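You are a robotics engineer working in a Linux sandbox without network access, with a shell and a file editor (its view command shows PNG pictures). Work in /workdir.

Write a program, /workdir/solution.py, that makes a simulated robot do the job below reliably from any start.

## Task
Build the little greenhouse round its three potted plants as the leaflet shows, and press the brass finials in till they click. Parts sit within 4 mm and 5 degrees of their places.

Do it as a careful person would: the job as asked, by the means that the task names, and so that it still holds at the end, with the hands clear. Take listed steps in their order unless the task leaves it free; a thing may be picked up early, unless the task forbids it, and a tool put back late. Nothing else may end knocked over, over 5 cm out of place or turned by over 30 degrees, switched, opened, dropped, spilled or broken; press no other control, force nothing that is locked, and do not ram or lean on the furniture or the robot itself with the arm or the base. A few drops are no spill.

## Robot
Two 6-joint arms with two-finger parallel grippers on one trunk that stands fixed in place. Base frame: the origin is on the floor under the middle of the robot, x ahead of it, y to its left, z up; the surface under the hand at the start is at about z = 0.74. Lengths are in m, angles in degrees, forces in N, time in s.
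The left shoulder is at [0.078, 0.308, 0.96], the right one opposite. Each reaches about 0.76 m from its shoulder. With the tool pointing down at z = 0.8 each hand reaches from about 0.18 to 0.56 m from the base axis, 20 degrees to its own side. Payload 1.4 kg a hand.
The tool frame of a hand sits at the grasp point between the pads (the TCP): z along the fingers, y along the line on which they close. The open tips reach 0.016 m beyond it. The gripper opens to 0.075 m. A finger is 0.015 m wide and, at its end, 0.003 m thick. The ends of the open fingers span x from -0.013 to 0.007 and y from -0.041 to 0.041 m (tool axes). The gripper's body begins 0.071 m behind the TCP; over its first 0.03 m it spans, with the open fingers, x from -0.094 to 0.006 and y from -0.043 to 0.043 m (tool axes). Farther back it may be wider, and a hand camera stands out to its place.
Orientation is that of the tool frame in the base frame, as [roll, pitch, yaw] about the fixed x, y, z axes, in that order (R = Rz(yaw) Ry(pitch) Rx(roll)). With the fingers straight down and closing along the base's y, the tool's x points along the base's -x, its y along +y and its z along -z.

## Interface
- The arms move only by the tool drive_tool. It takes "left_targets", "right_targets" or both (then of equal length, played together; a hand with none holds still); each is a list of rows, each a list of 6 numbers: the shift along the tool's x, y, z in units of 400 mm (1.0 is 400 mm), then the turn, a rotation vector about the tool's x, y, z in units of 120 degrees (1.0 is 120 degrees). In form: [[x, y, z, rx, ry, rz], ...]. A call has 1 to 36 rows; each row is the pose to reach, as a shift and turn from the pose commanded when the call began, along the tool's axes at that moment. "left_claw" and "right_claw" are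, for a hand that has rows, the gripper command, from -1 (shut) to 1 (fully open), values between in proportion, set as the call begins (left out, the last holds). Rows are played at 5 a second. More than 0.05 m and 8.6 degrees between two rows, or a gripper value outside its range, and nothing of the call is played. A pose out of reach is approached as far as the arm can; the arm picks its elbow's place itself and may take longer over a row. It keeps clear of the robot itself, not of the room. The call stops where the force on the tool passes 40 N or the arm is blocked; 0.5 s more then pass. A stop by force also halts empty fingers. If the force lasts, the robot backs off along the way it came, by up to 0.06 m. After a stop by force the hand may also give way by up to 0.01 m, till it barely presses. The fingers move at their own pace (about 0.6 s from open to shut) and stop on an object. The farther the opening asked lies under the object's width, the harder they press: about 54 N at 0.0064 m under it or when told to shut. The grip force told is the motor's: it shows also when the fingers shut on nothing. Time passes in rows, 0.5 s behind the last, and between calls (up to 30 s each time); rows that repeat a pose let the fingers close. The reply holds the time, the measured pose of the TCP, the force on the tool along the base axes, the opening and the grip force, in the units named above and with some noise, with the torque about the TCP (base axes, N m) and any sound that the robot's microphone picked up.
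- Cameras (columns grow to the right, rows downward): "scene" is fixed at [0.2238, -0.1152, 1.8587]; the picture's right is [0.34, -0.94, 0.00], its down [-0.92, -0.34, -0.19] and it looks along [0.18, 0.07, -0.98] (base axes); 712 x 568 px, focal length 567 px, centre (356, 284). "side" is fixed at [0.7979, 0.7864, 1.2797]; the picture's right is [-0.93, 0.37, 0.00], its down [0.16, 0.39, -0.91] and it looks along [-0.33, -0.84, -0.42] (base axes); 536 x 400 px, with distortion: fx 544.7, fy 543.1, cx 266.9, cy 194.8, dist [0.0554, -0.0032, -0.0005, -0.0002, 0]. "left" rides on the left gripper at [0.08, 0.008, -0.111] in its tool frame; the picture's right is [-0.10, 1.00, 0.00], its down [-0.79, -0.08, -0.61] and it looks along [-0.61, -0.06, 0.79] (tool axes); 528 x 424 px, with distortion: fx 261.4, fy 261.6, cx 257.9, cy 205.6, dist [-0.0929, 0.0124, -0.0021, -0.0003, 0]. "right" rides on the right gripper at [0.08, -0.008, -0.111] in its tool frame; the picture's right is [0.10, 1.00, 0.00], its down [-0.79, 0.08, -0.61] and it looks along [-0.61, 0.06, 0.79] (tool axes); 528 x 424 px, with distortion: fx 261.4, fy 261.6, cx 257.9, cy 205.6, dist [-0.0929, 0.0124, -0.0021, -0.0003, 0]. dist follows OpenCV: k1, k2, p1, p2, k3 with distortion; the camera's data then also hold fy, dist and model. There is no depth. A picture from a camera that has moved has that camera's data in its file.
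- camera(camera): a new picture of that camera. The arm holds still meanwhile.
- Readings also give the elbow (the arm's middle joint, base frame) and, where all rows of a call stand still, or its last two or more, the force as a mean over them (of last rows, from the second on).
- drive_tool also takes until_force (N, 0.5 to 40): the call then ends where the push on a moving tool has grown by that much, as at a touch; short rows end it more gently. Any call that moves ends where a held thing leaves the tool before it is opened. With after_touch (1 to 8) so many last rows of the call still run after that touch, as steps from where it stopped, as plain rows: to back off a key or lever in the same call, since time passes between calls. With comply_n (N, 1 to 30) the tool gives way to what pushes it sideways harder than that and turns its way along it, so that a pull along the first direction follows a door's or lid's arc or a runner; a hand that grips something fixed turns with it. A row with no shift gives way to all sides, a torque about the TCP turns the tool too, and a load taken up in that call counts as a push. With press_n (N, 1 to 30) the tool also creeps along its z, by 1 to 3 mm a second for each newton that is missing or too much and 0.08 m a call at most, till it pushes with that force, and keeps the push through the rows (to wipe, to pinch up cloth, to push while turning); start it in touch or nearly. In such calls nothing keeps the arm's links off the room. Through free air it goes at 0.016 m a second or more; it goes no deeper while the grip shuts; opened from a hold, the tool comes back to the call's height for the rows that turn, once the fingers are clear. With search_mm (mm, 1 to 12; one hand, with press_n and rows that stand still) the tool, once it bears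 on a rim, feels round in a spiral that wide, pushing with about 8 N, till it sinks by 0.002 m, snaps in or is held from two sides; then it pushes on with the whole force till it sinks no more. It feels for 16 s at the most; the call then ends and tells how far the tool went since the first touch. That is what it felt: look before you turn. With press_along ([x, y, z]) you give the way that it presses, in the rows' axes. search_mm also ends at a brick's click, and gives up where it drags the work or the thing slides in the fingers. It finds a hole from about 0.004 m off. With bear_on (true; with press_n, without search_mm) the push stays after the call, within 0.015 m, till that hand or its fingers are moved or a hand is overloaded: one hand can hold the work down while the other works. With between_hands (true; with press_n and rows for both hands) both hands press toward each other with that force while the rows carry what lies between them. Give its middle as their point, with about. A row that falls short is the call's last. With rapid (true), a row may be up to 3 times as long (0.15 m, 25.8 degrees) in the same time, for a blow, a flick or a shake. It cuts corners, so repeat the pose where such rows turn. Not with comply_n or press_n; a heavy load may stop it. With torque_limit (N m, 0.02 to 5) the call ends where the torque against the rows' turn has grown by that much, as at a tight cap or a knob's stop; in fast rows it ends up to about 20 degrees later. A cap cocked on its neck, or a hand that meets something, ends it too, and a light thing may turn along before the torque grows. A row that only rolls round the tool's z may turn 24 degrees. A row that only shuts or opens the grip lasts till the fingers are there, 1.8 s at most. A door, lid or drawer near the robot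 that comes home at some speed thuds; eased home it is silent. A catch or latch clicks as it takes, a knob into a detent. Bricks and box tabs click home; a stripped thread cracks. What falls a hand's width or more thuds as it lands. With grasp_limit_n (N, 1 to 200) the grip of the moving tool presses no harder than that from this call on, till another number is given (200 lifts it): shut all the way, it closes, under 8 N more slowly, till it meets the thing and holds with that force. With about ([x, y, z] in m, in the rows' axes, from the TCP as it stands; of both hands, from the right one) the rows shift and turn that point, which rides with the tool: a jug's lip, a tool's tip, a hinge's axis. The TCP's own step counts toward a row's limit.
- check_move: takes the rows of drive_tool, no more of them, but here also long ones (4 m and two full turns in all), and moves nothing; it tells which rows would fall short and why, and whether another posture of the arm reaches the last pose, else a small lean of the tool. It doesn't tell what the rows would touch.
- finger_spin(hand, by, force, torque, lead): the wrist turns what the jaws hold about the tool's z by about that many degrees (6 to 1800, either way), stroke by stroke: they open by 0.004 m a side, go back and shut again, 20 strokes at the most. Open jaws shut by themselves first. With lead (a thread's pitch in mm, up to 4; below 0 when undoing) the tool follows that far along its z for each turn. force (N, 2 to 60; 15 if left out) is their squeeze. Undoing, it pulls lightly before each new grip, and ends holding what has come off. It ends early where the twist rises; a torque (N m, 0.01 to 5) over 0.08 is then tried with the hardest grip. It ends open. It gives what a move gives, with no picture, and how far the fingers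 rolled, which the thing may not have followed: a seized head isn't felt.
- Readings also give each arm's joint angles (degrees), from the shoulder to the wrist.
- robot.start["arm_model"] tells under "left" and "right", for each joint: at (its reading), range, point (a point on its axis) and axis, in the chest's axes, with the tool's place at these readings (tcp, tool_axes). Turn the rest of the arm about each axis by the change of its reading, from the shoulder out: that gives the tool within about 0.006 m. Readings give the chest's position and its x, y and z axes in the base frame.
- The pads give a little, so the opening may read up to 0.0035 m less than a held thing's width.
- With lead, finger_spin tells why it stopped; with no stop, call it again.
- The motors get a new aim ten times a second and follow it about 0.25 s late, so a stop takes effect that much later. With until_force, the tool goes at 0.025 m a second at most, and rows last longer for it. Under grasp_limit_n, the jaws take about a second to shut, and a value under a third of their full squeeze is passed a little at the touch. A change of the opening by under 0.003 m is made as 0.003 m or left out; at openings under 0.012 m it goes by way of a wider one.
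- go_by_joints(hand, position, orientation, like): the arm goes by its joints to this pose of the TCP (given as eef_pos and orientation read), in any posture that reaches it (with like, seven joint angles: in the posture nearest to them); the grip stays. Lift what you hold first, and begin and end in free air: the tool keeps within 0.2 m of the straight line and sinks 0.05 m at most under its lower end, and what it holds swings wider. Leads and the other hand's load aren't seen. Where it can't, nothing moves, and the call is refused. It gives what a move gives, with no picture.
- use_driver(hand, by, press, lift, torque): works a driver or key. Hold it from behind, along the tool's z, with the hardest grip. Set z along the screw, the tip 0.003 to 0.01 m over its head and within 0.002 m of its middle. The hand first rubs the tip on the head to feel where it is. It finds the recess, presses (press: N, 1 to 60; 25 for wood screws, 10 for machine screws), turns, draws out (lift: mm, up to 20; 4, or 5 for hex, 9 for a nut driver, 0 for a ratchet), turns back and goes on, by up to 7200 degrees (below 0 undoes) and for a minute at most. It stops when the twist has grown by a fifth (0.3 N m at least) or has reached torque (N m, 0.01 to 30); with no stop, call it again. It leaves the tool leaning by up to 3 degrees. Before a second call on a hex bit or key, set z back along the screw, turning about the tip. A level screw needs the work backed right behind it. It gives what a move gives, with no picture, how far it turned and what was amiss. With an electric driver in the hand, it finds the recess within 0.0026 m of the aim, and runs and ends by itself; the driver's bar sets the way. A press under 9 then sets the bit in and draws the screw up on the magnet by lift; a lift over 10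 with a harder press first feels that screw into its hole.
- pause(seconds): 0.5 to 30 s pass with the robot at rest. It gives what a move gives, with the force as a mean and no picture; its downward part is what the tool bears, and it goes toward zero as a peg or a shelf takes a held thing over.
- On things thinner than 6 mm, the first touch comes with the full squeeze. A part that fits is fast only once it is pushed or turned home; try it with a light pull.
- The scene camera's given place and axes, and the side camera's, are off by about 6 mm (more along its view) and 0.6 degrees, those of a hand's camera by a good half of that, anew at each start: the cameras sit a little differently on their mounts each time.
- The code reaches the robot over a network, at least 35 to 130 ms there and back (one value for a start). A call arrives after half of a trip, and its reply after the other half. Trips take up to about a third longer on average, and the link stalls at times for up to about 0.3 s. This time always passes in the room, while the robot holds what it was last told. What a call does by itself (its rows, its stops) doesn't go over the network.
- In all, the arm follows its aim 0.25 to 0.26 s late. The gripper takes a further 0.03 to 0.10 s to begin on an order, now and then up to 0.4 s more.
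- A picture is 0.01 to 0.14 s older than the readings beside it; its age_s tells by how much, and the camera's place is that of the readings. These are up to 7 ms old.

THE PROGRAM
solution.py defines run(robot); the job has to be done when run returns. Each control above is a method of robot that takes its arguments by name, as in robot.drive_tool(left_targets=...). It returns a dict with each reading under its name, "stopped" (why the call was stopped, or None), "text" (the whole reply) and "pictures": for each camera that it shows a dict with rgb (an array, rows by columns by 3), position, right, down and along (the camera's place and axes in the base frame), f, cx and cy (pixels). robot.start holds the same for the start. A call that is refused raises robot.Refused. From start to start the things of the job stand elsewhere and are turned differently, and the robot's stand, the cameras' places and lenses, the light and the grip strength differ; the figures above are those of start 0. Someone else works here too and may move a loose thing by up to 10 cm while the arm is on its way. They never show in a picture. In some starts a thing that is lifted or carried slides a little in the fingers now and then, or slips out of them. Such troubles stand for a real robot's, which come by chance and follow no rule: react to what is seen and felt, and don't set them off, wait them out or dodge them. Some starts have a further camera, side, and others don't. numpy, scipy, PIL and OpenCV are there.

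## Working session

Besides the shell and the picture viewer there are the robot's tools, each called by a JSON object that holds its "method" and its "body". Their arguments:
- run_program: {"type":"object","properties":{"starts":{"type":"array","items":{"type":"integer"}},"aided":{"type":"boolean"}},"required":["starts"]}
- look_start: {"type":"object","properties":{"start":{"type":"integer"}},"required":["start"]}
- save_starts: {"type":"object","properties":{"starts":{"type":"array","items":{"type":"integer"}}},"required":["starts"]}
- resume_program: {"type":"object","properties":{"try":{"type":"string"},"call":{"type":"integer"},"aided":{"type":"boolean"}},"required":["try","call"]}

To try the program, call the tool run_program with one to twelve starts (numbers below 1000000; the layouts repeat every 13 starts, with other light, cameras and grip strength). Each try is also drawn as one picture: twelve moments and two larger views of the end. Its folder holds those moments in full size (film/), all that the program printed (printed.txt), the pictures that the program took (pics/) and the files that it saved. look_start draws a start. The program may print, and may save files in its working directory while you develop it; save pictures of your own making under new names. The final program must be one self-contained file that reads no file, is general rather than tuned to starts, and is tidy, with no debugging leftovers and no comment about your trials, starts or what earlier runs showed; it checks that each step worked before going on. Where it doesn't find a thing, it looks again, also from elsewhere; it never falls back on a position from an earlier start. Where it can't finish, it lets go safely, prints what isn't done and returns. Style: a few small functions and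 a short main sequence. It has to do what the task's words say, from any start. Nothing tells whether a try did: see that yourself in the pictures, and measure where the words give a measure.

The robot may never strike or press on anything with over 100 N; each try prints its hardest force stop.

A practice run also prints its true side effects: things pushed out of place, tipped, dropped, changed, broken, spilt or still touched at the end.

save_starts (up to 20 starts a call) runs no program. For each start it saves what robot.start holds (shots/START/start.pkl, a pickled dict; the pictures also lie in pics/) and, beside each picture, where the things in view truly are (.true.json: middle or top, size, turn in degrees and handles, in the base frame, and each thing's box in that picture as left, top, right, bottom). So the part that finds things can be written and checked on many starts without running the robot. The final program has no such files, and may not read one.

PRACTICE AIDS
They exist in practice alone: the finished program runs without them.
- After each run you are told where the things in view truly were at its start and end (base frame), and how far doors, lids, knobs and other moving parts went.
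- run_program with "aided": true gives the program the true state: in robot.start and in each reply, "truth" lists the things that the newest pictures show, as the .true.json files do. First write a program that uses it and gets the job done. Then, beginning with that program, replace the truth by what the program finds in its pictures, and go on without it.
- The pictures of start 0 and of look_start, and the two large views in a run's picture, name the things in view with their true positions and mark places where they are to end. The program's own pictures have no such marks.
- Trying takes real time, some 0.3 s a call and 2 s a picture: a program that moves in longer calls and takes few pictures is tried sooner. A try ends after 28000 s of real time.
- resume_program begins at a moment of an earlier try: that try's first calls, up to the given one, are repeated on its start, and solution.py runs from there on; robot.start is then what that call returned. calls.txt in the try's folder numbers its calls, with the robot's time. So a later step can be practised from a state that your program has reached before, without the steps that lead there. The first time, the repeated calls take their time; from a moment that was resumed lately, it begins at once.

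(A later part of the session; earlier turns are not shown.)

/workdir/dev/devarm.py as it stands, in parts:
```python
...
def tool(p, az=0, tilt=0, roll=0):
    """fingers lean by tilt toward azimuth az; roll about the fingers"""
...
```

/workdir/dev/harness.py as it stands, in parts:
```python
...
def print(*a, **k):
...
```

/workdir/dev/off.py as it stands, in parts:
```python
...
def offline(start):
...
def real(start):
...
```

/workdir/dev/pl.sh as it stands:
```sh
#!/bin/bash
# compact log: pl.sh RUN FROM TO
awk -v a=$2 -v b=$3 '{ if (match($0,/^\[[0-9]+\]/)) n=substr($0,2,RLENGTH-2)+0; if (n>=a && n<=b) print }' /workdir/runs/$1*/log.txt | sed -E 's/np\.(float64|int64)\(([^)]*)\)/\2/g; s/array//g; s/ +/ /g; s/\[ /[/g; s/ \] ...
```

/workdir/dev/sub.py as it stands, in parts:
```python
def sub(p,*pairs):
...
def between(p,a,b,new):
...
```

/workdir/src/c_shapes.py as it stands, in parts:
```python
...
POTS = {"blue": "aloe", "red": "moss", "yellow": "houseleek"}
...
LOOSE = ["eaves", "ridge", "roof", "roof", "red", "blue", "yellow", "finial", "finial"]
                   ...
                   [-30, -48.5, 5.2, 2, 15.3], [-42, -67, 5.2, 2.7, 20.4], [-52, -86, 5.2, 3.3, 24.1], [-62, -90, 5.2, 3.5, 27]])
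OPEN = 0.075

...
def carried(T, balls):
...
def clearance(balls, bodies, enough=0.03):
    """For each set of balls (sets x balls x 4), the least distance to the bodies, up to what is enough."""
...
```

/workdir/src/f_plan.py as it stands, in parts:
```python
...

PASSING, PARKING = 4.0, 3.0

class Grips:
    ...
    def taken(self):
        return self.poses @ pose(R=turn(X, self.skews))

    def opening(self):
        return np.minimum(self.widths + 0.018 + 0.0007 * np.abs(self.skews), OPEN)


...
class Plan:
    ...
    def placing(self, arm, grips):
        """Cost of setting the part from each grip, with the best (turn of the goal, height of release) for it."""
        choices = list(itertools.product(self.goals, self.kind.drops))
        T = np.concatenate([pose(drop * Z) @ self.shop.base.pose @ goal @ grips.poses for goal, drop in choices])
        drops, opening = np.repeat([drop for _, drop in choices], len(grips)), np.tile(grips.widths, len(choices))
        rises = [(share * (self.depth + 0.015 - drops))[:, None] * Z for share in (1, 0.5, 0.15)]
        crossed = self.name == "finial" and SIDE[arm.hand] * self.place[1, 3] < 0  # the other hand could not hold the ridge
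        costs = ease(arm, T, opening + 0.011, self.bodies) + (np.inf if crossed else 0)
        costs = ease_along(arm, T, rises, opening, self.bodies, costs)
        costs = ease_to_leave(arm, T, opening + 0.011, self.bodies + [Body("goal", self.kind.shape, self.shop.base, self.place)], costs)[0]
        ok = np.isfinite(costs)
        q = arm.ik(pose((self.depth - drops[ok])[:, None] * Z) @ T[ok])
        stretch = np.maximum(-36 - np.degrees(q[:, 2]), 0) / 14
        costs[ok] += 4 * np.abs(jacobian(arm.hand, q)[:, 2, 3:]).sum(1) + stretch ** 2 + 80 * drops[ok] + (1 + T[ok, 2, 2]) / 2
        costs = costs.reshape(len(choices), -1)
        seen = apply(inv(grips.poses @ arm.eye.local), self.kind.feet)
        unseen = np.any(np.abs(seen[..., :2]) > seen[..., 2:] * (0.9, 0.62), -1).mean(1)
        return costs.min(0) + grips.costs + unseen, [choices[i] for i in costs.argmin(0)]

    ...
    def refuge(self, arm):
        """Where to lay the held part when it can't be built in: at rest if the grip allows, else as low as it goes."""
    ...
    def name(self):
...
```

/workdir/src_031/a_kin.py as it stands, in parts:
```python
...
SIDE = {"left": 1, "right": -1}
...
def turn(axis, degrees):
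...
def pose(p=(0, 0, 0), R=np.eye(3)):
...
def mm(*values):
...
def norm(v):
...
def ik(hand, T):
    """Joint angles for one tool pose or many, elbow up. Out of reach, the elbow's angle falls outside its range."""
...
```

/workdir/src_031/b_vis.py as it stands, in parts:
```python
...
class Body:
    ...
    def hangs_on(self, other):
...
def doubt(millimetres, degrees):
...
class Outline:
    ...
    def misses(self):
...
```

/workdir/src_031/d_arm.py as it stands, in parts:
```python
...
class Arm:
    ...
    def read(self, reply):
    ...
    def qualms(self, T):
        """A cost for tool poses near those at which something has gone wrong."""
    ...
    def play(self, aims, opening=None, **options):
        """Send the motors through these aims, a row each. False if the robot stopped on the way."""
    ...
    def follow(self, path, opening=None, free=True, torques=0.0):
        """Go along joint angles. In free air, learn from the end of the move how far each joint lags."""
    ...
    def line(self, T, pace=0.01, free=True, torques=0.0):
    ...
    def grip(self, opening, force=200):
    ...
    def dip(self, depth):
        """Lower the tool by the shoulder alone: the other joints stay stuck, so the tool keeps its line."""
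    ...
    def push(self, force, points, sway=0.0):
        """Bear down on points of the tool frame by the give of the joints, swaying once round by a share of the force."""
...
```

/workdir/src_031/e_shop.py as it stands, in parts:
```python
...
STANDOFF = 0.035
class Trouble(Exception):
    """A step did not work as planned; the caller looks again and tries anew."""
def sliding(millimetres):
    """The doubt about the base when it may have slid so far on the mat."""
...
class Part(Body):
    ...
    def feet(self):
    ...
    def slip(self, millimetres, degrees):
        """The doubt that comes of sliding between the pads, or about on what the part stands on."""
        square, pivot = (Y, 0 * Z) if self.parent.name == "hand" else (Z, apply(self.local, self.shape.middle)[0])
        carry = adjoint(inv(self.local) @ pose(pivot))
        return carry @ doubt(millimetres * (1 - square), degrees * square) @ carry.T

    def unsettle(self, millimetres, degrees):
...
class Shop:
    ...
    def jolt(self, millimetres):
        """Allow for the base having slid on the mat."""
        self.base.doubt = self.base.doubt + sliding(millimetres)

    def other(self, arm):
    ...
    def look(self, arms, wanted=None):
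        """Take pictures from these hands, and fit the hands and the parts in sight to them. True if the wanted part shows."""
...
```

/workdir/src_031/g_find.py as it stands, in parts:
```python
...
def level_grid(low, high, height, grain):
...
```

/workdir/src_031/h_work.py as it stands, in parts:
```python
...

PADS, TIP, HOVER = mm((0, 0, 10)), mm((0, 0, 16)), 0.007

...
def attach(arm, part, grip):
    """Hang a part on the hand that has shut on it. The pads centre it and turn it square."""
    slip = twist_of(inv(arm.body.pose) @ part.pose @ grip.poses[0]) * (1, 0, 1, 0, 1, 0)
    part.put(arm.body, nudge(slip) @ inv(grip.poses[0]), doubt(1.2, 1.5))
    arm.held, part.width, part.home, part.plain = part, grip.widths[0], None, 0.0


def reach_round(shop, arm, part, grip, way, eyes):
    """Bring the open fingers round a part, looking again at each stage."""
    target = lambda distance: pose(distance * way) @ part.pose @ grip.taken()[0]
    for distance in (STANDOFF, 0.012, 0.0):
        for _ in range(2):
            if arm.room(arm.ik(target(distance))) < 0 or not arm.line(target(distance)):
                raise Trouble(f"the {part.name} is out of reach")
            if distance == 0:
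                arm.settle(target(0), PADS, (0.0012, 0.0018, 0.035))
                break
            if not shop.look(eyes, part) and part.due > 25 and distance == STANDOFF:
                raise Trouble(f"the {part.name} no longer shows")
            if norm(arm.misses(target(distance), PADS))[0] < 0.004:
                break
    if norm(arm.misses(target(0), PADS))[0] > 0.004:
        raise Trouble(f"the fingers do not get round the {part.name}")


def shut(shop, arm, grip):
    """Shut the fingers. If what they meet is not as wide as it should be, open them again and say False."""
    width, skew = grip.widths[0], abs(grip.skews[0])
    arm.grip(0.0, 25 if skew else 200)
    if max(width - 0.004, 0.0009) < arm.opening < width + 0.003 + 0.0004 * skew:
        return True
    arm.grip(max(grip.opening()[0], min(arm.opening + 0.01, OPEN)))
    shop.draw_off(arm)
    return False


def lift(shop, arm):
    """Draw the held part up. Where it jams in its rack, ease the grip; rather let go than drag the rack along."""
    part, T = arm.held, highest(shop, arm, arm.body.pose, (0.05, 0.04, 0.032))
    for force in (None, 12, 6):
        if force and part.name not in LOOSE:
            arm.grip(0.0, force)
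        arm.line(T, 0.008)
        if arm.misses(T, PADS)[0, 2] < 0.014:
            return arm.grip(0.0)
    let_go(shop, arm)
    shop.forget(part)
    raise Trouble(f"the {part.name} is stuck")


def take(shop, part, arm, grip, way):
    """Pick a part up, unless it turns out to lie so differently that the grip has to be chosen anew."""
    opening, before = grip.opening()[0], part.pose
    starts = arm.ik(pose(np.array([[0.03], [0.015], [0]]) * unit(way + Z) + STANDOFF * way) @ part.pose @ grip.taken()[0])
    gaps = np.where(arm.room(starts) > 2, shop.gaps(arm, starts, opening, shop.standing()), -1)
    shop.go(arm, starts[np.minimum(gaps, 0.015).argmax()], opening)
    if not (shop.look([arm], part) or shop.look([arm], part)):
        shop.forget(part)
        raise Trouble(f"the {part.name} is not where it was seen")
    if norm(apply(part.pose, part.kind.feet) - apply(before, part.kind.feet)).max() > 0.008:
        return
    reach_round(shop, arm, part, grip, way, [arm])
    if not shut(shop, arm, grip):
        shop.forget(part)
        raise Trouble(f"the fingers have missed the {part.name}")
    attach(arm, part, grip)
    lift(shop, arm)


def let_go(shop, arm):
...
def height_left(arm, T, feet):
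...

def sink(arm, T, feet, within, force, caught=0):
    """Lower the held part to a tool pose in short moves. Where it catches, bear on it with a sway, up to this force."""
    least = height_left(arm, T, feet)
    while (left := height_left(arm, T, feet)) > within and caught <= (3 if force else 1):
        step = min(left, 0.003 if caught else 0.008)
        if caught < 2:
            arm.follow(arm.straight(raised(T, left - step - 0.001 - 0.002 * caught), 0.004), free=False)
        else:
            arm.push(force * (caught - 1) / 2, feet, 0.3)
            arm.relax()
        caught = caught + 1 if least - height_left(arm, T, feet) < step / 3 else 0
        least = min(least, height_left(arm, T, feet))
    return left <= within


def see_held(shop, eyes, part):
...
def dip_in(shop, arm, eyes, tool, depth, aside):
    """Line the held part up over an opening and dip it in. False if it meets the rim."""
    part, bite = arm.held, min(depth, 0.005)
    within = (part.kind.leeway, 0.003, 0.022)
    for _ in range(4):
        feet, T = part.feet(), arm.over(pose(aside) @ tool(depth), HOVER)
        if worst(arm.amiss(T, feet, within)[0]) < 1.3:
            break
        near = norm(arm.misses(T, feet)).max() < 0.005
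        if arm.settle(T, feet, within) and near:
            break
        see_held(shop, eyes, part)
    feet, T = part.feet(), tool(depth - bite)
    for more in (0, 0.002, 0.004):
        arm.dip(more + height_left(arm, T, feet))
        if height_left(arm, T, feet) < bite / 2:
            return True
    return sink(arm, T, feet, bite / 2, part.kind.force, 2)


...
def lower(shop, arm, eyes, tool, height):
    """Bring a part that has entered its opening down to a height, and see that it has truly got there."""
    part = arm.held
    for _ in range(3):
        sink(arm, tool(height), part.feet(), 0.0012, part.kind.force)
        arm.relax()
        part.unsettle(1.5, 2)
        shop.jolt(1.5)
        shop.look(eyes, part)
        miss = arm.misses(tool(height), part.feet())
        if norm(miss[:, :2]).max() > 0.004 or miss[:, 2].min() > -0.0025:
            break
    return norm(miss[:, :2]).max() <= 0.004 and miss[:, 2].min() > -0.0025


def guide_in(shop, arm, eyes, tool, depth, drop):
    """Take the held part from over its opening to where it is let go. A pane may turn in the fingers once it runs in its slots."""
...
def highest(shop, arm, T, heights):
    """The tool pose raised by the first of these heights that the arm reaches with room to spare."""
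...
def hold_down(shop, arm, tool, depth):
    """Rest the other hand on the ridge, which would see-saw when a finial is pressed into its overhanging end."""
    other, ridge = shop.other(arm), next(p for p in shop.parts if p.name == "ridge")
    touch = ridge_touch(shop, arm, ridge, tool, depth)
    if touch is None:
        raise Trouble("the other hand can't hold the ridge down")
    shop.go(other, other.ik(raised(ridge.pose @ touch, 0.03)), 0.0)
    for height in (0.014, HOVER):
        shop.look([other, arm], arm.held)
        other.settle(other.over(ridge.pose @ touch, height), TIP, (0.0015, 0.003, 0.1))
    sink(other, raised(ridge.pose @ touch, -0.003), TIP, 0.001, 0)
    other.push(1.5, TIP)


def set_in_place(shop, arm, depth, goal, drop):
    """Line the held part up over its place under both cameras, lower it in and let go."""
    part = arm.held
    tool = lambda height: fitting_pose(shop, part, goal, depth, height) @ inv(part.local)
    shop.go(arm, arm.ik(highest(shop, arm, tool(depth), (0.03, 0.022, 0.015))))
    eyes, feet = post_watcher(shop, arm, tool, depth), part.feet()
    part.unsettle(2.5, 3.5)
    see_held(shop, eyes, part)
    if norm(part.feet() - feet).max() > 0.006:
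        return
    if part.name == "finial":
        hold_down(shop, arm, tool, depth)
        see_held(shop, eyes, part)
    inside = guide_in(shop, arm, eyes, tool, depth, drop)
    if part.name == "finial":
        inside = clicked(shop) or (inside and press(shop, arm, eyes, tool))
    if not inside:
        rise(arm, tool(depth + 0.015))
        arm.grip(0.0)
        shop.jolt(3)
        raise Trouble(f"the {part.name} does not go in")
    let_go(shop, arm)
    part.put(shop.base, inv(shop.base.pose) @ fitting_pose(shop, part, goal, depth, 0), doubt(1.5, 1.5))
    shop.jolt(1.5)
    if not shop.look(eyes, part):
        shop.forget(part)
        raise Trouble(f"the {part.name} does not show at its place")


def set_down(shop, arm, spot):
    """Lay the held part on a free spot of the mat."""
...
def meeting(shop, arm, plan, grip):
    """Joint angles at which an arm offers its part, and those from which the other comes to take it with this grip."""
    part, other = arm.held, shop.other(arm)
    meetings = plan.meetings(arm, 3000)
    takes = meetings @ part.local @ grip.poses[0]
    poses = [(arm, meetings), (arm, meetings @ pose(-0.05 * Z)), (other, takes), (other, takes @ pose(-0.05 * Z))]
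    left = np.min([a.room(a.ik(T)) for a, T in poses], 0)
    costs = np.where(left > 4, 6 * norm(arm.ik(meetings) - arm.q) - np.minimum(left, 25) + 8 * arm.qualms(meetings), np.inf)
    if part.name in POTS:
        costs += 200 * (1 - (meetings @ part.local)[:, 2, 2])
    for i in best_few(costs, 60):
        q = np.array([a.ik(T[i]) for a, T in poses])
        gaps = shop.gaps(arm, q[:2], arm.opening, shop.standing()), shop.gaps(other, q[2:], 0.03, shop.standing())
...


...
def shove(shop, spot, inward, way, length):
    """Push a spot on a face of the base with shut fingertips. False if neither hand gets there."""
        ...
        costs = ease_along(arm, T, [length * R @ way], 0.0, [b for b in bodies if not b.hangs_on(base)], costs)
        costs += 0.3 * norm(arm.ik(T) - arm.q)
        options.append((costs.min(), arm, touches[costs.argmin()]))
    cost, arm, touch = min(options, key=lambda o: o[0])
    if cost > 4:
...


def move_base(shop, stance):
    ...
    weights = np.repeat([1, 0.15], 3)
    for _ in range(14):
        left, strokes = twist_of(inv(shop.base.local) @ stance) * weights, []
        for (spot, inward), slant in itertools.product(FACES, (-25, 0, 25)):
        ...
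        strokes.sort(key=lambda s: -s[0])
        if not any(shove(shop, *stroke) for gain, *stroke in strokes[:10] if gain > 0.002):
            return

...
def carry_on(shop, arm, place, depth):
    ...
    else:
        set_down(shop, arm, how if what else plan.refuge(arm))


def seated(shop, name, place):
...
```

```bash
cd /workdir && for r in 031_start26 031_start27 031_start29; do bash dev/pl.sh $r 300 700 | grep 'shove\|move_base\|REPLY\|setback' | cut -c1-120 | head -24; echo; done; bash dev/pl.sh 031_start26 395 440 | cut -c1-130
```

```text
[368] move_base (([-20., 0., 18.]),)
[368] shove (([-50., 100., 11.]), ([-0.4, -0.9, 0]), 25, 'from', ([-0.6, -0.5, -0.1]))
[380] shove (([50., -100., 11.]), ([0., 1., 0]), 25, 'from', ([1.7, -22.3, 6.9]))
[392] shove (([50., -100., 11.]), ([0., 1., 0]), 15, 'from', ([-3.7, -2.5, 11.5]))
[406] shove (([0., 100., 11.]), ([-0.4, -0.9, 0]), 8, 'from', ([-11.7, 6.9, 17.1]))
[425] shove (([50., -100., 11.]), ([-0.4, 0.9, 0]), 9, 'from', ([-10.2, -3.6, 18.]))
[437] shove (([50., 100., 11.]), ([0., -1., 0]), 11, 'from', ([-18.7, 10.7, 20.2]))
[437] shove (([50., 100., 11.]), ([-0.4, -0.9, 0]), 11, 'from', ([-18.7, 10.7, 20.2]))
[437] shove (([0., 100., 11.]), ([0., -1., 0]), 10, 'from', ([-18.7, 10.7, 20.2]))
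[451] shove (([-50., -100., 11.]), ([-0.4, 0.9, 0]), 8, 'from', ([-14.2, -0.3, 20.2]))
[465] shove (([0., 100., 11.]), ([-0.4, -0.9, 0]), 18, 'from', ([-19.9, 16.4, 15.1]))
[473] REPLY drive_tool stopped in row 4 (left hand): the arm was blocked (hand on something outside); the commanded pose
[475] REPLY drive_tool stopped in row 6 (left hand): the arm was blocked (hand on something outside); the commanded pose
[477] REPLY drive_tool stopped in row 5 (left hand): the arm was blocked (hand on something outside); the commanded pose
[479] REPLY drive_tool stopped in row 5 (left hand): the arm was blocked (hand on something outside); the commanded pose
[481] REPLY drive_tool stopped in row 5 (left hand): the arm was blocked (hand on something outside); the commanded pose
[483] REPLY drive_tool stopped in row 4 (left hand): the arm was blocked (hand on something outside); the commanded pose
[486] shove (([50., -100., 11.]), ([0., 1., 0]), 6, 'from', ([-13.7, -1.8, 15.8]))
[498] shove (([0., 100., 11.]), ([0., -1., 0]), 14, 'from', ([-22.7, 14.2, 18.8]))
[515] shove (([-50., -100., 11.]), ([0., 1., 0]), 8, 'from', ([-17.9, -7.4, 19.2]))
[527] shove (([-50., 100., 11.]), ([0., -1., 0]), 12, 'from', ([-21.6, 9.2, 15.1]))
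[538] shove (([0., -100., 11.]), ([-0.4, 0.9, 0]), 10, 'from', ([-13.3, -7.8, 19.2]))
[553] A setback: the wide is not where it was seen.
[591] A setback: the wide no longer shows.

[386] move_base (([-20., 0., 18.]),)
[386] shove (([-50., 100., 11.]), ([-0.4, -0.9, 0]), 25, 'from', ([-0., -1., 0]))
[399] shove (([50., -100., 11.]), ([0., 1., 0]), 25, 'from', ([0.9, -19.2, 5.5]))
[412] shove (([-50., 100., 11.]), ([-0.4, -0.9, 0]), 22, 'from', ([-2.2, -1.6, 9.2]))
[423] shove (([50., -100., 11.]), ([-0.4, 0.9, 0]), 25, 'from', ([-0.6, -17. , 14.9]))
[437] shove (([50., -100., 11.]), ([-0.4, 0.9, 0]), 8, 'from', ([-8.6, -0.2, 17.3]))
[593] move_base (([0., 0., 0]),)
[593] shove (([50., 100., 11.]), ([0.4, -0.9, 0]), 25, 'from', ([-9. , 4.5, 19.2]))
[606] shove (([-50., -100., 11.]), ([-0.4, 0.9, 0]), 25, 'from', ([3. , -17. , 10.7]))
[617] shove (([-50., -100., 11.]), ([-0.4, 0.9, 0]), 15, 'from', ([0.5, -1.7, 6.4]))
[629] shove (([50., 100., 11.]), ([0., -1., 0]), 12, 'from', ([-0.9, 8.1, 3.6]))
[642] shove (([-50., -100., 11.]), ([0.4, 0.9, 0]), 9, 'from', ([-4.8, -7.3, -0.1]))
[657] shove (([-66., -80., 11.]), ([0.9, -0.4, 0]), 5, 'from', ([-2.4, 2.9, -1.1]))

[342] move_base (([-20., 0., 18.]),)
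[342] shove (([-50., 100., 11.]), ([-0.4, -0.9, 0]), 25, 'from', ([-0.3, -0.8, 0]))
[352] shove (([50., -100., 11.]), ([0., 1., 0]), 25, 'from', ([0.8, -27. , 7.3]))
[363] shove (([50., -100., 11.]), ([0., 1., 0]), 21, 'from', ([-4.4, -9.1, 10.9]))
[398] A setback: there is no room to lay the wide down.
[401] A setback: no clear way for the right arm.
[434] A setback: the fingers do not get round the wide.
[571] A setback: the wide is stuck.
[627] A setback: the fingers have missed the wide.
[660] A setback: the wide is stuck.

[395] look r [0.5 -2.7 0.2] 
[397] stroke r [-4.8 9.3 -10.7 -0.9 0.6 -1.3] left [-3.6 15.4 6.3] F [2.8 -4.5 -0.8]
[398] stroke r [-0.4 1.4 1.6 0.1 0.3 0.1] left [-3.3 14. 4.7] F [3.8 -5.2 -2.1]
[399] stroke r [-0.2 0.6 0 0.1 0.1 0] left [-3.1 13.3 4.6] F [6.1 -4.6 -0.8]
[400] stroke r [-0.5 1.4 0.2 0 0.1 0.1] left [-2.6 12. 4.5] F [4.4 -6.9 -1.2]
[401] stroke r [-0.8 3.4 0.4 0.3 0.1 0.3] left [-1.9 8.5 4.1] F [3.1 -6.5 -0.8]
[402] stroke r [-0.8 4.2 0.9 0.2 0.1 0.4] left [-1.1 4.4 3.2] F [7. -6. -0.5]
[403] stroke r [-0.3 2.4 0.8 0.3 -0.1 0.3] left [-0.7 2. 2.4] F [9.1 -6.6 -1.7]
[404] stroke r [-0.9 3.7 1.4 0.4 0 0.3] left [0.2 -1.7 1.] F [7.9 -6.6 -1.7]
[406] look r [0.1 1.9 0.4] BASE [-11.7 6.9 17.1]
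[406] shove (([0., 100., 11.]), ([-0.4, -0.9, 0]), 8, 'from', ([-11.7, 6.9, 17.1]))
[416] look r [-1.6 1. -1.3] BASE [-12.3 7. 17.2]
[418] stroke r [-2. -4.7 -5.8 0.7 0.5 1.4] left [3.4 -9.2 4.7] F [2. 6. -1.9]
[419] stroke r [-0.4 -0.8 0.6 -0.2 0.1 -0.1] left [3.8 -8.4 4.1] F [3.2 6.5 -3.2]
[420] stroke r [-0.3 -0.6 -0.1 -0.1 0 0] left [4.1 -7.7 4.3] F [2.3 7.1 -2.9]
[421] stroke r [-2.7 -4.7 -0.9 -1.1 0.4 -0.1] left [6.8 -3. 5.2] F [2.3 7.1 -1.9]
[422] stroke r [0.7 -1.1 0.3 0 -0.1 -0.2] left [6.1 -2. 4.8] F [-1. 4.5 -1.5]
[423] stroke r [1.6 -5.6 1.6 -0.9 -0.5 -1.] left [4.5 3.6 3.3] F [-0.3 5. -1.4]
[425] look r [1.2 -1.3 -0.2] BASE [-10.2 -3.6 18.]
[425] shove (([50., -100., 11.]), ([-0.4, 0.9, 0]), 9, 'from', ([-10.2, -3.6, 18.]))
[429] look r [-0.3 1.2 0.4] 
[431] stroke r [-8.4 6.1 -7.6 -0.3 0.9 -0.3] left [-1.3 9.2 5.5] F [5.5 -1.7 -1.8]
[432] stroke r [-0.4 0.5 0.1 0.1 -0.2 0] left [-0.9 8.7 5.4] F [6.4 -2.9 -3.]
[433] stroke r [-0.2 0.4 -0.1 0 0 0.1] left [-0.7 8.3 5.4] F [6.5 -3.6 -1.5]
[434] stroke r [-0.2 0.8 0 0.1 0 -0.1] left [-0.4 7.4 5.4] F [7.6 -4.4 -2.1]
[435] stroke r [-5.7 14.9 1.2 1.5 0.7 1.8] left [5.3 -7.4 4.3] F [5.8 -2.8 -2.]
[437] look r [0 0.6 0.6] BASE [-18.7 10.7 20.2]
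[437] shove (([50., 100., 11.]), ([0., -1., 0]), 11, 'from', ([-18.7, 10.7, 20.2]))
[437] shove (([50., 100., 11.]), ([-0.4, -0.9, 0]), 11, 'from', ([-18.7, 10.7, 20.2]))
[437] shove (([0., 100., 11.]), ([0., -1., 0]), 10, 'from', ([-18.7, 10.7, 20.2]))
```

```bash
cd /workdir && cat > dev/p4.py <<'EOF'
exec(open('/workdir/dev/off.py').read())
g=level_grid(mm(-66,-100),mm(66,100),0.006,0.006).reshape(-1,3);balls=np.c_[g,0*g[:,0]]
for start in range(13):
    try: shop=real(start)
    except Exception as e: shop=offline(start)
    loose=[p for p in shop.parts if p.name not in POTS and p.name!='post'];s=f'S{start} {shop.mat.pose[:2,3]}'
    for dx,dy,yaw in [(0,0,0),(-20,0,18),(-20,0,26),(-20,0,35),(-20,0,45),(-40,0,26),(-12,25,-10),(-12,25,-20)]:
        B=carried(shop.mat.pose@pose(mm(dx,dy,0),turn(Z,float(yaw))),balls)[None]
        c=[clearance(B,[p],.1)[0] for p in loose];s+=f' | {min(c)*1000:.0f} {loose[np.argmin(c)].name[:2]}'
    print(s)
EOF
python dev/p4.py
```

```text
S0 [ 0.56 -0.12] | 45 ro | 30 ro | 27 ro | 26 ro | 35 ro | 27 ro | 33 wi | 35 wi
S1 [ 0.46 -0.02] | 46 ro | 30 ro | 27 ro | 26 ro | 36 ro | 27 ro | 33 wi | 35 wi
S2 [ 0.51 -0.12] | 20 ro | 10 ro | 4 ro | 5 ro | 11 ro | 11 ro | 33 wi | 35 wi
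S3 [0.56 0.04] | 31 fi | 29 fi | 25 fi | 17 fi | 23 fi | 19 fi | 10 fi | 4 fi
S4 [ 0.46 -0.07] | 34 ro | 20 ro | 18 ro | 18 ro | 22 ro | 16 ro | 33 wi | 35 wi
S5 [ 0.51 -0.02] | 45 ro | 30 ro | 27 ro | 26 ro | 36 ro | 27 ro | 33 wi | 35 wi
S6 [ 0.56 -0.02] | 45 ro | 29 fi | 26 ro | 25 ro | 36 ro | 24 fi | 33 wi | 35 wi
S7 [ 0.56 -0.07] | 21 ro | 7 ro | 6 ro | 7 ro | 12 ro | 4 ro | 33 wi | 35 wi
S8 [ 0.51 -0.07] | 46 ro | 30 ro | 27 ro | 26 ro | 36 ro | 27 ro | 33 wi | 35 wi
S9 [0.46 0.04] | 46 ro | 30 ro | 27 ro | 26 ro | 36 ro | 27 ro | 33 wi | 35 wi
S10 [0.56 0.04] | 47 ro | 42 wi | 45 ea | 44 ea | 46 ea | 40 ro | 33 wi | 35 wi
S11 [0.51 0.04] | 39 fi | 30 ro | 26 ro | 25 ro | 36 ro | 26 ro | 14 fi | 23 fi
S12 [ 0.56 -0.02] | 15 ea | 18 ea | 16 ea | 14 ea | 9 ea | 23 ea | 27 fi | 24 ea
```

```bash
cd /workdir && ls runs/031_start26 | grep -v '^look\|^step\|^search' ; ls runs/031_start26/film | head -20; python -c "
from PIL import Image;import glob
for f in glob.glob('/workdir/runs/031_start26/*.png')+glob.glob('/workdir/runs/031_start26/film/*')[:3]: print(f,Image.open(f).size)"
```

```text
calls.txt
film
film.png
log.pkl
log.txt
pics
printed.txt
solution.py
00_0s.png
01_50s.png
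02_101s.png
03_221s.png
04_331s.png
05_478s.png
06_641s.png
07_797s.png
08_989s.png
09_1299s.png
10_1477s.png
11_1666s.png
/workdir/runs/031_start26/film.png (1280, 1000)
/workdir/runs/031_start26/film/09_1299s.png (640, 400)
/workdir/runs/031_start26/film/02_101s.png (640, 400)
/workdir/runs/031_start26/film/00_0s.png (640, 400)
```

View /workdir/runs/031_start26/film.png

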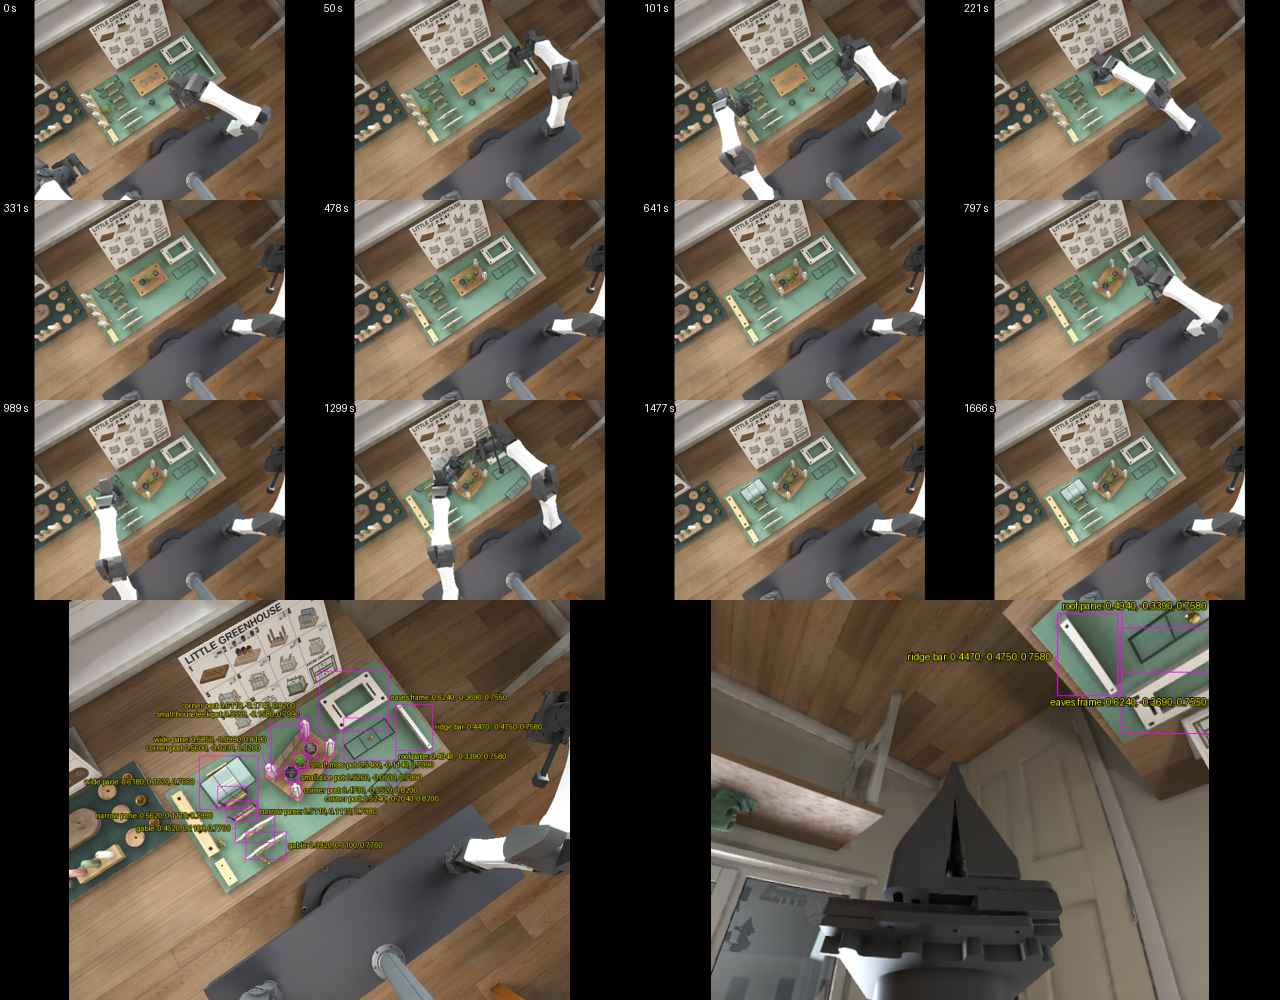

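```bash
cd /workdir && cat > /tmp/e.py <<'EOF'
exec(open('/workdir/dev/sub.py').read())
F='/workdir/src/f_plan.py';H='/workdir/src/h_work.py';E='/workdir/src/e_shop.py';G='/workdir/src/g_find.py';C='/workdir/src/c_shapes.py'
sub(F,'return self.poses @ pose(R=turn(X, self.skews))','return self.poses @ pose(PADS, turn(X, self.skews)) @ pose(-PADS)',
 '0.0007 * np.abs(self.skews)','0.0005 * np.abs(self.skews)','np.maximum(-36 - np.degrees(q[:, 2]), 0) / 14','np.maximum(-28 - np.degrees(q[:, 2]), 0) / 13',
 'PASSING, PARKING = 4.0, 3.0','PASSING, PARKING = 5.0, 3.0')
sub(C,'OPEN = 0.075','OPEN, PADS, TIP = 0.075, mm((0, 0, 10)), mm((0, 0, 16))')
sub(H,'PADS, TIP, HOVER = mm((0, 0, 10)), mm((0, 0, 16)), 0.007','HOVER = 0.007',
 'part.pose @ grip.poses[0]) * (1, 0, 1, 0, 1, 0)','part.pose @ grip.taken()[0]) * (1, 0, 1, 0, 1, 0)',
 'part.due > 25 and distance == STANDOFF:','part.due > 25 and distance == STANDOFF and part.hangs_on(shop.mat):',
 'arm.grip(0.0, 25 if skew else 200)','arm.grip(0.0, 12 if skew else 200)',
 '''    reach_round(shop, arm, part, grip, way, [arm])
    if not shut''','''    reach_round(shop, arm, part, grip, way, [arm])
    start = arm.body.pose
    if not shut''','    lift(shop, arm)\n','    lift(shop, arm, start)\n',
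 '''    part.unsettle(2.5, 3.5)
    see_held(shop, [other, arm], part)
''','''    part.unsettle(2.5, 3.5)
    shop.look([other, arm], part)
''',
 '''6 * norm(arm.ik(meetings) - arm.q) - np.minimum(left, 25) + 8 * arm.qualms(meetings), np.inf)
''','''6 * norm(arm.ik(meetings) - arm.q) - np.minimum(left, 25) + 8 * arm.qualms(meetings), np.inf)
    costs += np.maximum(np.degrees(np.max([a.ik(T)[:, 2] for a, T in poses], 0)) - 25, 0)  # the robot holds a tightly folded arm back
''',
 '''    else:
        set_down(shop, arm, how if what else plan.refuge(arm))
''','''    elif what or not arm.held.kind.slots:
        set_down(shop, arm, how if what else plan.refuge(arm))
    else:
        raise Trouble(f"no way on is found for the {arm.held.name} pane")
''',
 '''    for more in (0, 0.002, 0.004):
        arm.dip(more + height_left(arm, T, feet))
        if height_left(arm, T, feet) < bite / 2:
            return True
    return sink(arm, T, feet, bite / 2, part.kind.force, 2)
''','''    for more in (0, 0.002, 0.005, 0.009):
        if height_left(arm, T, feet) > bite / 2 and (not more or astray(arm, T, feet) < 0.004):
            arm.dip(more + height_left(arm, T, feet))
    return astray(arm, T, feet) < 0.004 and sink(arm, T, feet, bite / 2, part.kind.force, 2) and astray(arm, T, feet) < 0.004
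''',
 '''def sink(arm''','''def astray(arm, T, feet):
    return norm(arm.misses(T, feet)[:, :2]).max()


def sink(arm''',
 'within and caught <= (3 if force else 1):','within and caught <= (3 if force else 1) and astray(arm, T, feet) < 0.008:',
 '''        miss = arm.misses(tool(height), part.feet())
        if norm(miss[:, :2]).max() > 0.004 or miss[:, 2].min() > -0.0025:
            break
    return norm(miss[:, :2]).max() <= 0.004 and miss[:, 2].min() > -0.0025
''','''        if astray(arm, tool(height), part.feet()) > 0.004:
            return False
        if height_left(arm, tool(height), part.feet()) < 0.0025:
            return True
    return False
''',
 '''    other.push(1.5, TIP)
''','''    other.push(1.5, TIP)
    ridge.unsettle(1.5, 0.5)
''',
 'inside = guide_in(shop, arm, eyes, tool, depth, drop)','inside = guide_in(shop, arm, eyes, tool, depth, CATCH if part.name == "finial" else drop)',
 'HOVER = 0.007','HOVER, CATCH = 0.007, 0.002',
 '''        costs += 0.3 * norm(arm.ik(T) - arm.q)
''','''        costs += 0.3 * norm(arm.ik(T) - arm.q) + 1.5 * (SIDE[arm.hand] * inward[1] > 0)
''',
 'for _ in range(14):\n        left, strokes','for _ in range(20):\n        left, strokes',
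 'if not any(shove(shop, *stroke) for gain, *stroke in strokes[:10] if gain > 0.002):','if norm(left) < 0.013 or not any(shove(shop, *stroke) for gain, *stroke in strokes[:10] if gain > 0.002):')
between(H,'def lift(','def take(','''def lift(shop, arm, start):
    """Draw the held part straight up from a tool pose. If it jams in its rack, set it back rather than drag the rack along."""
    part, T, aside = arm.held, highest(shop, arm, start, (0.05, 0.04, 0.032)), 0 * Z
    for _ in range(3):
        arm.follow(arm.ik(pose(aside + np.linspace(0 * Z, (T - start)[:3, 3], 8)) @ start))
        miss = arm.misses(T, PADS)[0]
        if miss[2] < 0.014:
            return arm.grip(0.0)
        aside = aside + miss * (1, 1, 0)
    arm.line(start, 0.005, free=False)
    let_go(shop, arm)
    part.unsettle(5, 4)
    raise Trouble(f"the {part.name} is stuck")


''')
sub(E,'''        """The doubt that comes of sliding between the pads, or about on what the part stands on."""
''','''        """The doubt that comes of sliding between the pads, along a rack, or about on what the part stands on."""
        if self.parent.name == "mat" and self.name not in LOOSE and self.local[2, 2] > 0.98:
            return doubt(millimetres * np.array([0.15, 1, 0.15]), degrees * np.array([0.15, 0.4, 0.15]))
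''','''        """Allow for the base having slid on the mat."""
        self.base.doubt = self.base.doubt + sliding(millimetres)
''','''        """Allow for the base having slid on the mat, and the parts on it having shifted in their play."""
        self.base.doubt = self.base.doubt + sliding(millimetres)
        for part in self.parts:
            if part.parent is self.base:
                part.doubt = part.doubt + doubt((0.4, 0.4, 0.1), 0.2)
''')
EOF
python /tmp/e.py && grep -n "def rough_fit" -A32 src/b_vis.py && grep -n "def refind" -A22 src/b_vis.py && grep -n "def doubt" -A6 src/b_vis.py && (python dev/p3.py "[(-20,0,26),(-20,0,34),(-20,0,42),(-10,0,34)]" 0 3 7 > /tmp/o1 & python dev/p3.py "[(-20,0,18),(-20,0,26),(-20,0,34)]" 2 11 1 4 > /tmp/o2; wait; cat /tmp/o1 /tmp/o2)
```

```text
275:def rough_fit(body, lines, unsure=None):
276-    """Try poses on a grid within the body's doubt, along the motions that show most, and keep the best."""
277-    if not lines:
278-        return
279-    root = np.linalg.cholesky(body.doubt if unsure is None else unsure)
280-    motions = [o.motion([body]) @ root for o in lines]
281-    across = np.vstack([np.einsum("ni,nij->nj", o.normal, m) * np.sqrt(o.worth)[:, None] for o, m in zip(lines, motions)])
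282-    _, spread, modes = np.linalg.svd(across / np.sqrt(sum(o.worth.sum() for o in lines)), full_matrices=False)
283-    every = 1 + sum(len(o.points) for o in lines) // 250
284-    some, best = [(o.thinned(every), m[::every]) for o, m in zip(lines, motions)], np.zeros((1, 6))
285-    for group, width, most, keep in (((0, 1, 2), 3.0, 11, 40), ((0, 1, 2), 0.18, 2, 6), ((3, 4), 3.0, 8, 3), ((0, 1, 2), 0.5, 3, 1)):
286-        if max(group) < len(spread):
287-            steps = [np.linspace(-width, width, 2 * int(min(width * spread[k] / 0.7, most)) + 1) * (width * spread[k] > 0.7) for k in group]
288-            tries = (best[:, None] + np.stack(np.meshgrid(*steps), -1).reshape(-1, len(group)) @ modes[list(group)]).reshape(-1, 6)
289-            score = sum(o.likeness(o.pixels()[:, None] + (m @ tries.T).transpose(0, 2, 1)).T @ o.worth for o, m in some)
290-            best = tries[np.argsort(score * (0.008 * (tries ** 2).sum(1) - 1))[:keep]]
291-    body.local = body.local @ nudge(root @ best[0])
292-
293-
294-def fine_fit(free, lines, reaches=(4.0, 3.0, 2.0)):
295-    """Robust least squares on the edges and the doubts; gives the covariance that is left."""
296-    prior = np.zeros((6 * len(free),) * 2)
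297-    for i, body in enumerate(free):
298-        prior[6 * i:6 * i + 6, 6 * i:6 * i + 6] = np.linalg.inv(body.doubt)
299-    for reach in reaches:
300-        for o in lines:
301-            o.measure(reach)
302-        slopes = [np.einsum("ni,nij->nj", o.normal, o.motion(free)) for o in lines]
303-        for scale in (reach / 2, reach / 3, reach / 4):
304-            H, g = prior.copy(), -prior @ np.concatenate([twist_of(inv(b.expected) @ b.local) for b in free])
305-            for o, J in zip(lines, slopes):
306-                miss = o.misses()
307-                w = o.weight / (1 + (miss / scale) ** 2) * 1.5
316:def refind(body, riders, views, scene, unsure):
317-    """Search widely for a body that may have slid. What is found counts only if the pictures bear it out clearly better."""
318-    known, lines = dict(vars(body)), outlines(views, riders, scene, 6)
319-    before = support(lines)
320-    body.put(body.parent, body.local, unsure)
321-    rough_fit(body, lines)
322-    for reach in (4.0, 2.0):
323-        lines = outlines(views, riders, scene, 6)
324-        fine_fit([body], lines, (reach,))
325-    if support(lines) > before + 0.1:
326-        body.put(body.parent, body.local, unsure / 16)
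327-    else:
328-        vars(body).update(known)
103:def doubt(millimetres, degrees):
104-    return np.diag(np.r_[np.ones(3) * millimetres / 1000, np.radians(np.ones(3) * degrees)] ** 2)
105-
106-
107-def cast(bodies, origin, rays):
108-    """Distance, material and surface normal of what each ray meets first."""
109-    depth = np.full(len(rays), np.inf)
S0 [ 0.56 -0.12] -20,0,26: | 10.2 sk-12 t53 lev14 y54 place 6.6 b32,57 w-27 d0 swing [4.5 inf] | 8.2 sk-24 t45 lev12 y42 place 4.5 b35,61 w-17 d0 swing [2.9 inf] 8s
S0 [ 0.56 -0.12] -20,0,34: | 8.6 sk-8 t53 lev14 y42 place 5.2 b38,60 w-19 d9 swing [3.8 7.5] | 8.0 sk-24 t45 lev12 y42 place 4.3 b37,62 w-10 d0 swing [2.8 inf] 6s
S0 [ 0.56 -0.12] -20,0,42: | 7.6 sk-8 t53 lev14 y30 place 4.5 b40,62 w-11 d0 swing [3.5 5.2] | 8.2 sk-24 t45 lev12 y42 place 4.4 b35,60 w-3 d0 swing [2.8 inf] 13s
S0 [ 0.56 -0.12] -10,0,34: | 9.2 sk-8 t53 lev14 y42 place 5.9 b33,56 w-20 d9 swing [3.8 inf] | 8.4 sk-20 t53 lev14 y30 place 4.3 b46,66 w-12 d0 swing [3.5 3.6] 13s
S3 [0.56 0.04] -20,0,26: | 7.1 sk-16 t45 lev12 y42 place 4.3 b37,63 w-32 d0 swing [2.8 5.4] | 5.8 sk-24 t38 lev12 y5 place 2.6 b43,68 w-21 d0 swing [2.1 2.8] 9s
S3 [0.56 0.04] -20,0,34: | 6.2 sk-16 t38 lev12 y53 place 3.8 b37,64 w-22 d0 swing [2.4 inf] | 5.8 sk-24 t38 lev12 y5 place 2.5 b44,69 w-16 d0 swing [2.1 2.6] 9s
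S3 [0.56 0.04] -20,0,42: | 5.6 sk-16 t38 lev12 y41 place 3.2 b41,67 w-17 d0 swing [2.1 3.3] | 5.8 sk-24 t38 lev12 y5 place 2.5 b44,69 w-10 d0 swing [2.1 2.7] 8s
S3 [0.56 0.04] -10,0,34: | 6.7 sk-16 t45 lev12 y42 place 3.8 b44,68 w-27 d0 swing [2.9 3. ] | 6.0 sk-24 t38 lev12 y17 place 2.7 b45,70 w-16 d0 swing [2.1 2.4] 6s
S7 [ 0.56 -0.07] -20,0,26: | 8.7 sk-12 t53 lev14 y42 place 5.1 b39,61 w-30 d9 swing [4.5 5.2] | 7.0 sk-24 t38 lev12 y53 place 3.7 b37,64 w-17 d0 swing [2.4 inf] 7s
S7 [ 0.56 -0.07] -20,0,34: | 7.4 sk-12 t45 lev12 y54 place 4.8 b37,61 w-20 d9 swing [3.5 inf] | 6.8 sk-24 t38 lev12 y53 place 3.5 b40,66 w-11 d0 swing [2.4 5.1] 9s
S7 [ 0.56 -0.07] -20,0,42: | 6.5 sk-12 t45 lev12 y42 place 4.0 b41,65 w-13 d0 swing [2.9 4.4] | 6.8 sk-24 t38 lev12 y53 place 3.5 b39,65 w-5 d0 swing [2.4 inf] 8s
S7 [ 0.56 -0.07] -10,0,34: | 8.1 sk-12 t53 lev14 y30 place 4.5 b40,62 w-23 d0 swing [4.5 5.1] | 7.2 sk-24 t38 lev12 y53 place 4.0 b35,63 w-11 d0 swing [2.4 inf] 9s
S2 [ 0.51 -0.12] -20,0,18: | 5.9 sk0 t53 lev32 y30 place 4.5 b38,59 w-31 d9 swing [6.3 6. ] | 5.6 sk-12 t38 lev12 y53 place 3.5 b40,66 w-18 d0 swing [2.4 3.7] 10s
S2 [ 0.51 -0.12] -20,0,26: | 4.4 sk0 t45 lev28 y42 place 3.7 b36,60 w-21 d0 swing [3.2 inf] | 5.4 sk-12 t38 lev12 y53 place 3.4 b42,68 w-12 d0 swing [2.4 3.2] 13s
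S2 [ 0.51 -0.12] -20,0,34: | 3.6 sk0 t45 lev28 y30 place 2.9 b40,63 w-14 d0 swing [2.7 5.5] | 5.4 sk-12 t38 lev12 y53 place 3.4 b42,68 w-6 d0 swing [2.4 3.4] 18s
S11 [0.51 0.04] -20,0,18: | 5.2 sk-8 t38 lev12 y53 place 3.6 b39,66 w-30 d0 swing [2.4 2.9] | 4.0 sk-16 t30 lev10 y4 place 2.2 b46,72 w-19 d0 swing [1.4 1.7] 16s
S11 [0.51 0.04] -20,0,26: | 4.2 sk-4 t38 lev16 y17 place 2.6 b40,66 w-24 d0 swing [2.1 3.3] | 4.0 sk-16 t30 lev10 y4 place 2.2 b48,73 w-15 d0 swing [1.4 1.7] 12s
S11 [0.51 0.04] -20,0,34: | 3.7 sk-4 t38 lev16 y5 place 2.2 b44,69 w-19 d0 swing [2.1 2.6] | 4.0 sk-16 t30 lev10 y4 place 2.2 b48,73 w-11 d0 swing [1.4 1.8] 13s
S1 [ 0.46 -0.02] -20,0,18: | 1.8 sk0 t38 lev26 y5 place 1.7 b44,68 w-24 d0 swing [2.1 2.4] | 2.9 sk-4 t15 lev20 y38 place 1.2 b40,68 w-7 d0 swing [1.1 inf] 21s
S1 [ 0.46 -0.02] -20,0,26: | 1.7 sk0 t30 lev24 y28 place 1.7 b45,70 w-16 d0 swing [1.4 2.1] | 2.9 sk-4 t15 lev20 y50 place 1.2 b45,71 w-5 d0 swing [0.6 inf] 7s
S1 [ 0.46 -0.02] -20,0,34: | 1.4 sk0 t23 lev22 y51 place 1.4 b45,71 w-9 d0 swing [1.5 1.4] | 2.9 sk0 t38 lev26 y-19 place 2.0 b60,81 w-7 d0 swing [2.1 1.3] 6s
S4 [ 0.46 -0.07] -20,0,18: | 2.4 sk0 t38 lev26 y29 place 2.2 b41,66 w-22 d0 swing [2.1 3.3] | 2.4 sk0 t38 lev26 y5 place 1.6 b57,78 w-16 d0 swing [2.1 1.3] 6s
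S4 [ 0.46 -0.07] -20,0,26: | 2.0 sk0 t38 lev26 y17 place 1.9 b44,68 w-17 d0 swing [2.1 2.6] | 2.3 sk0 t38 lev26 y5 place 1.6 b57,78 w-11 d0 swing [2.1 1.3] 6s
S4 [ 0.46 -0.07] -20,0,34: | 1.8 sk0 t38 lev26 y5 place 1.6 b45,69 w-12 d0 swing [2.1 2.5] | 2.3 sk0 t38 lev26 y5 place 1.6 b56,77 w-5 d0 swing [2.  1.3] 6s
```

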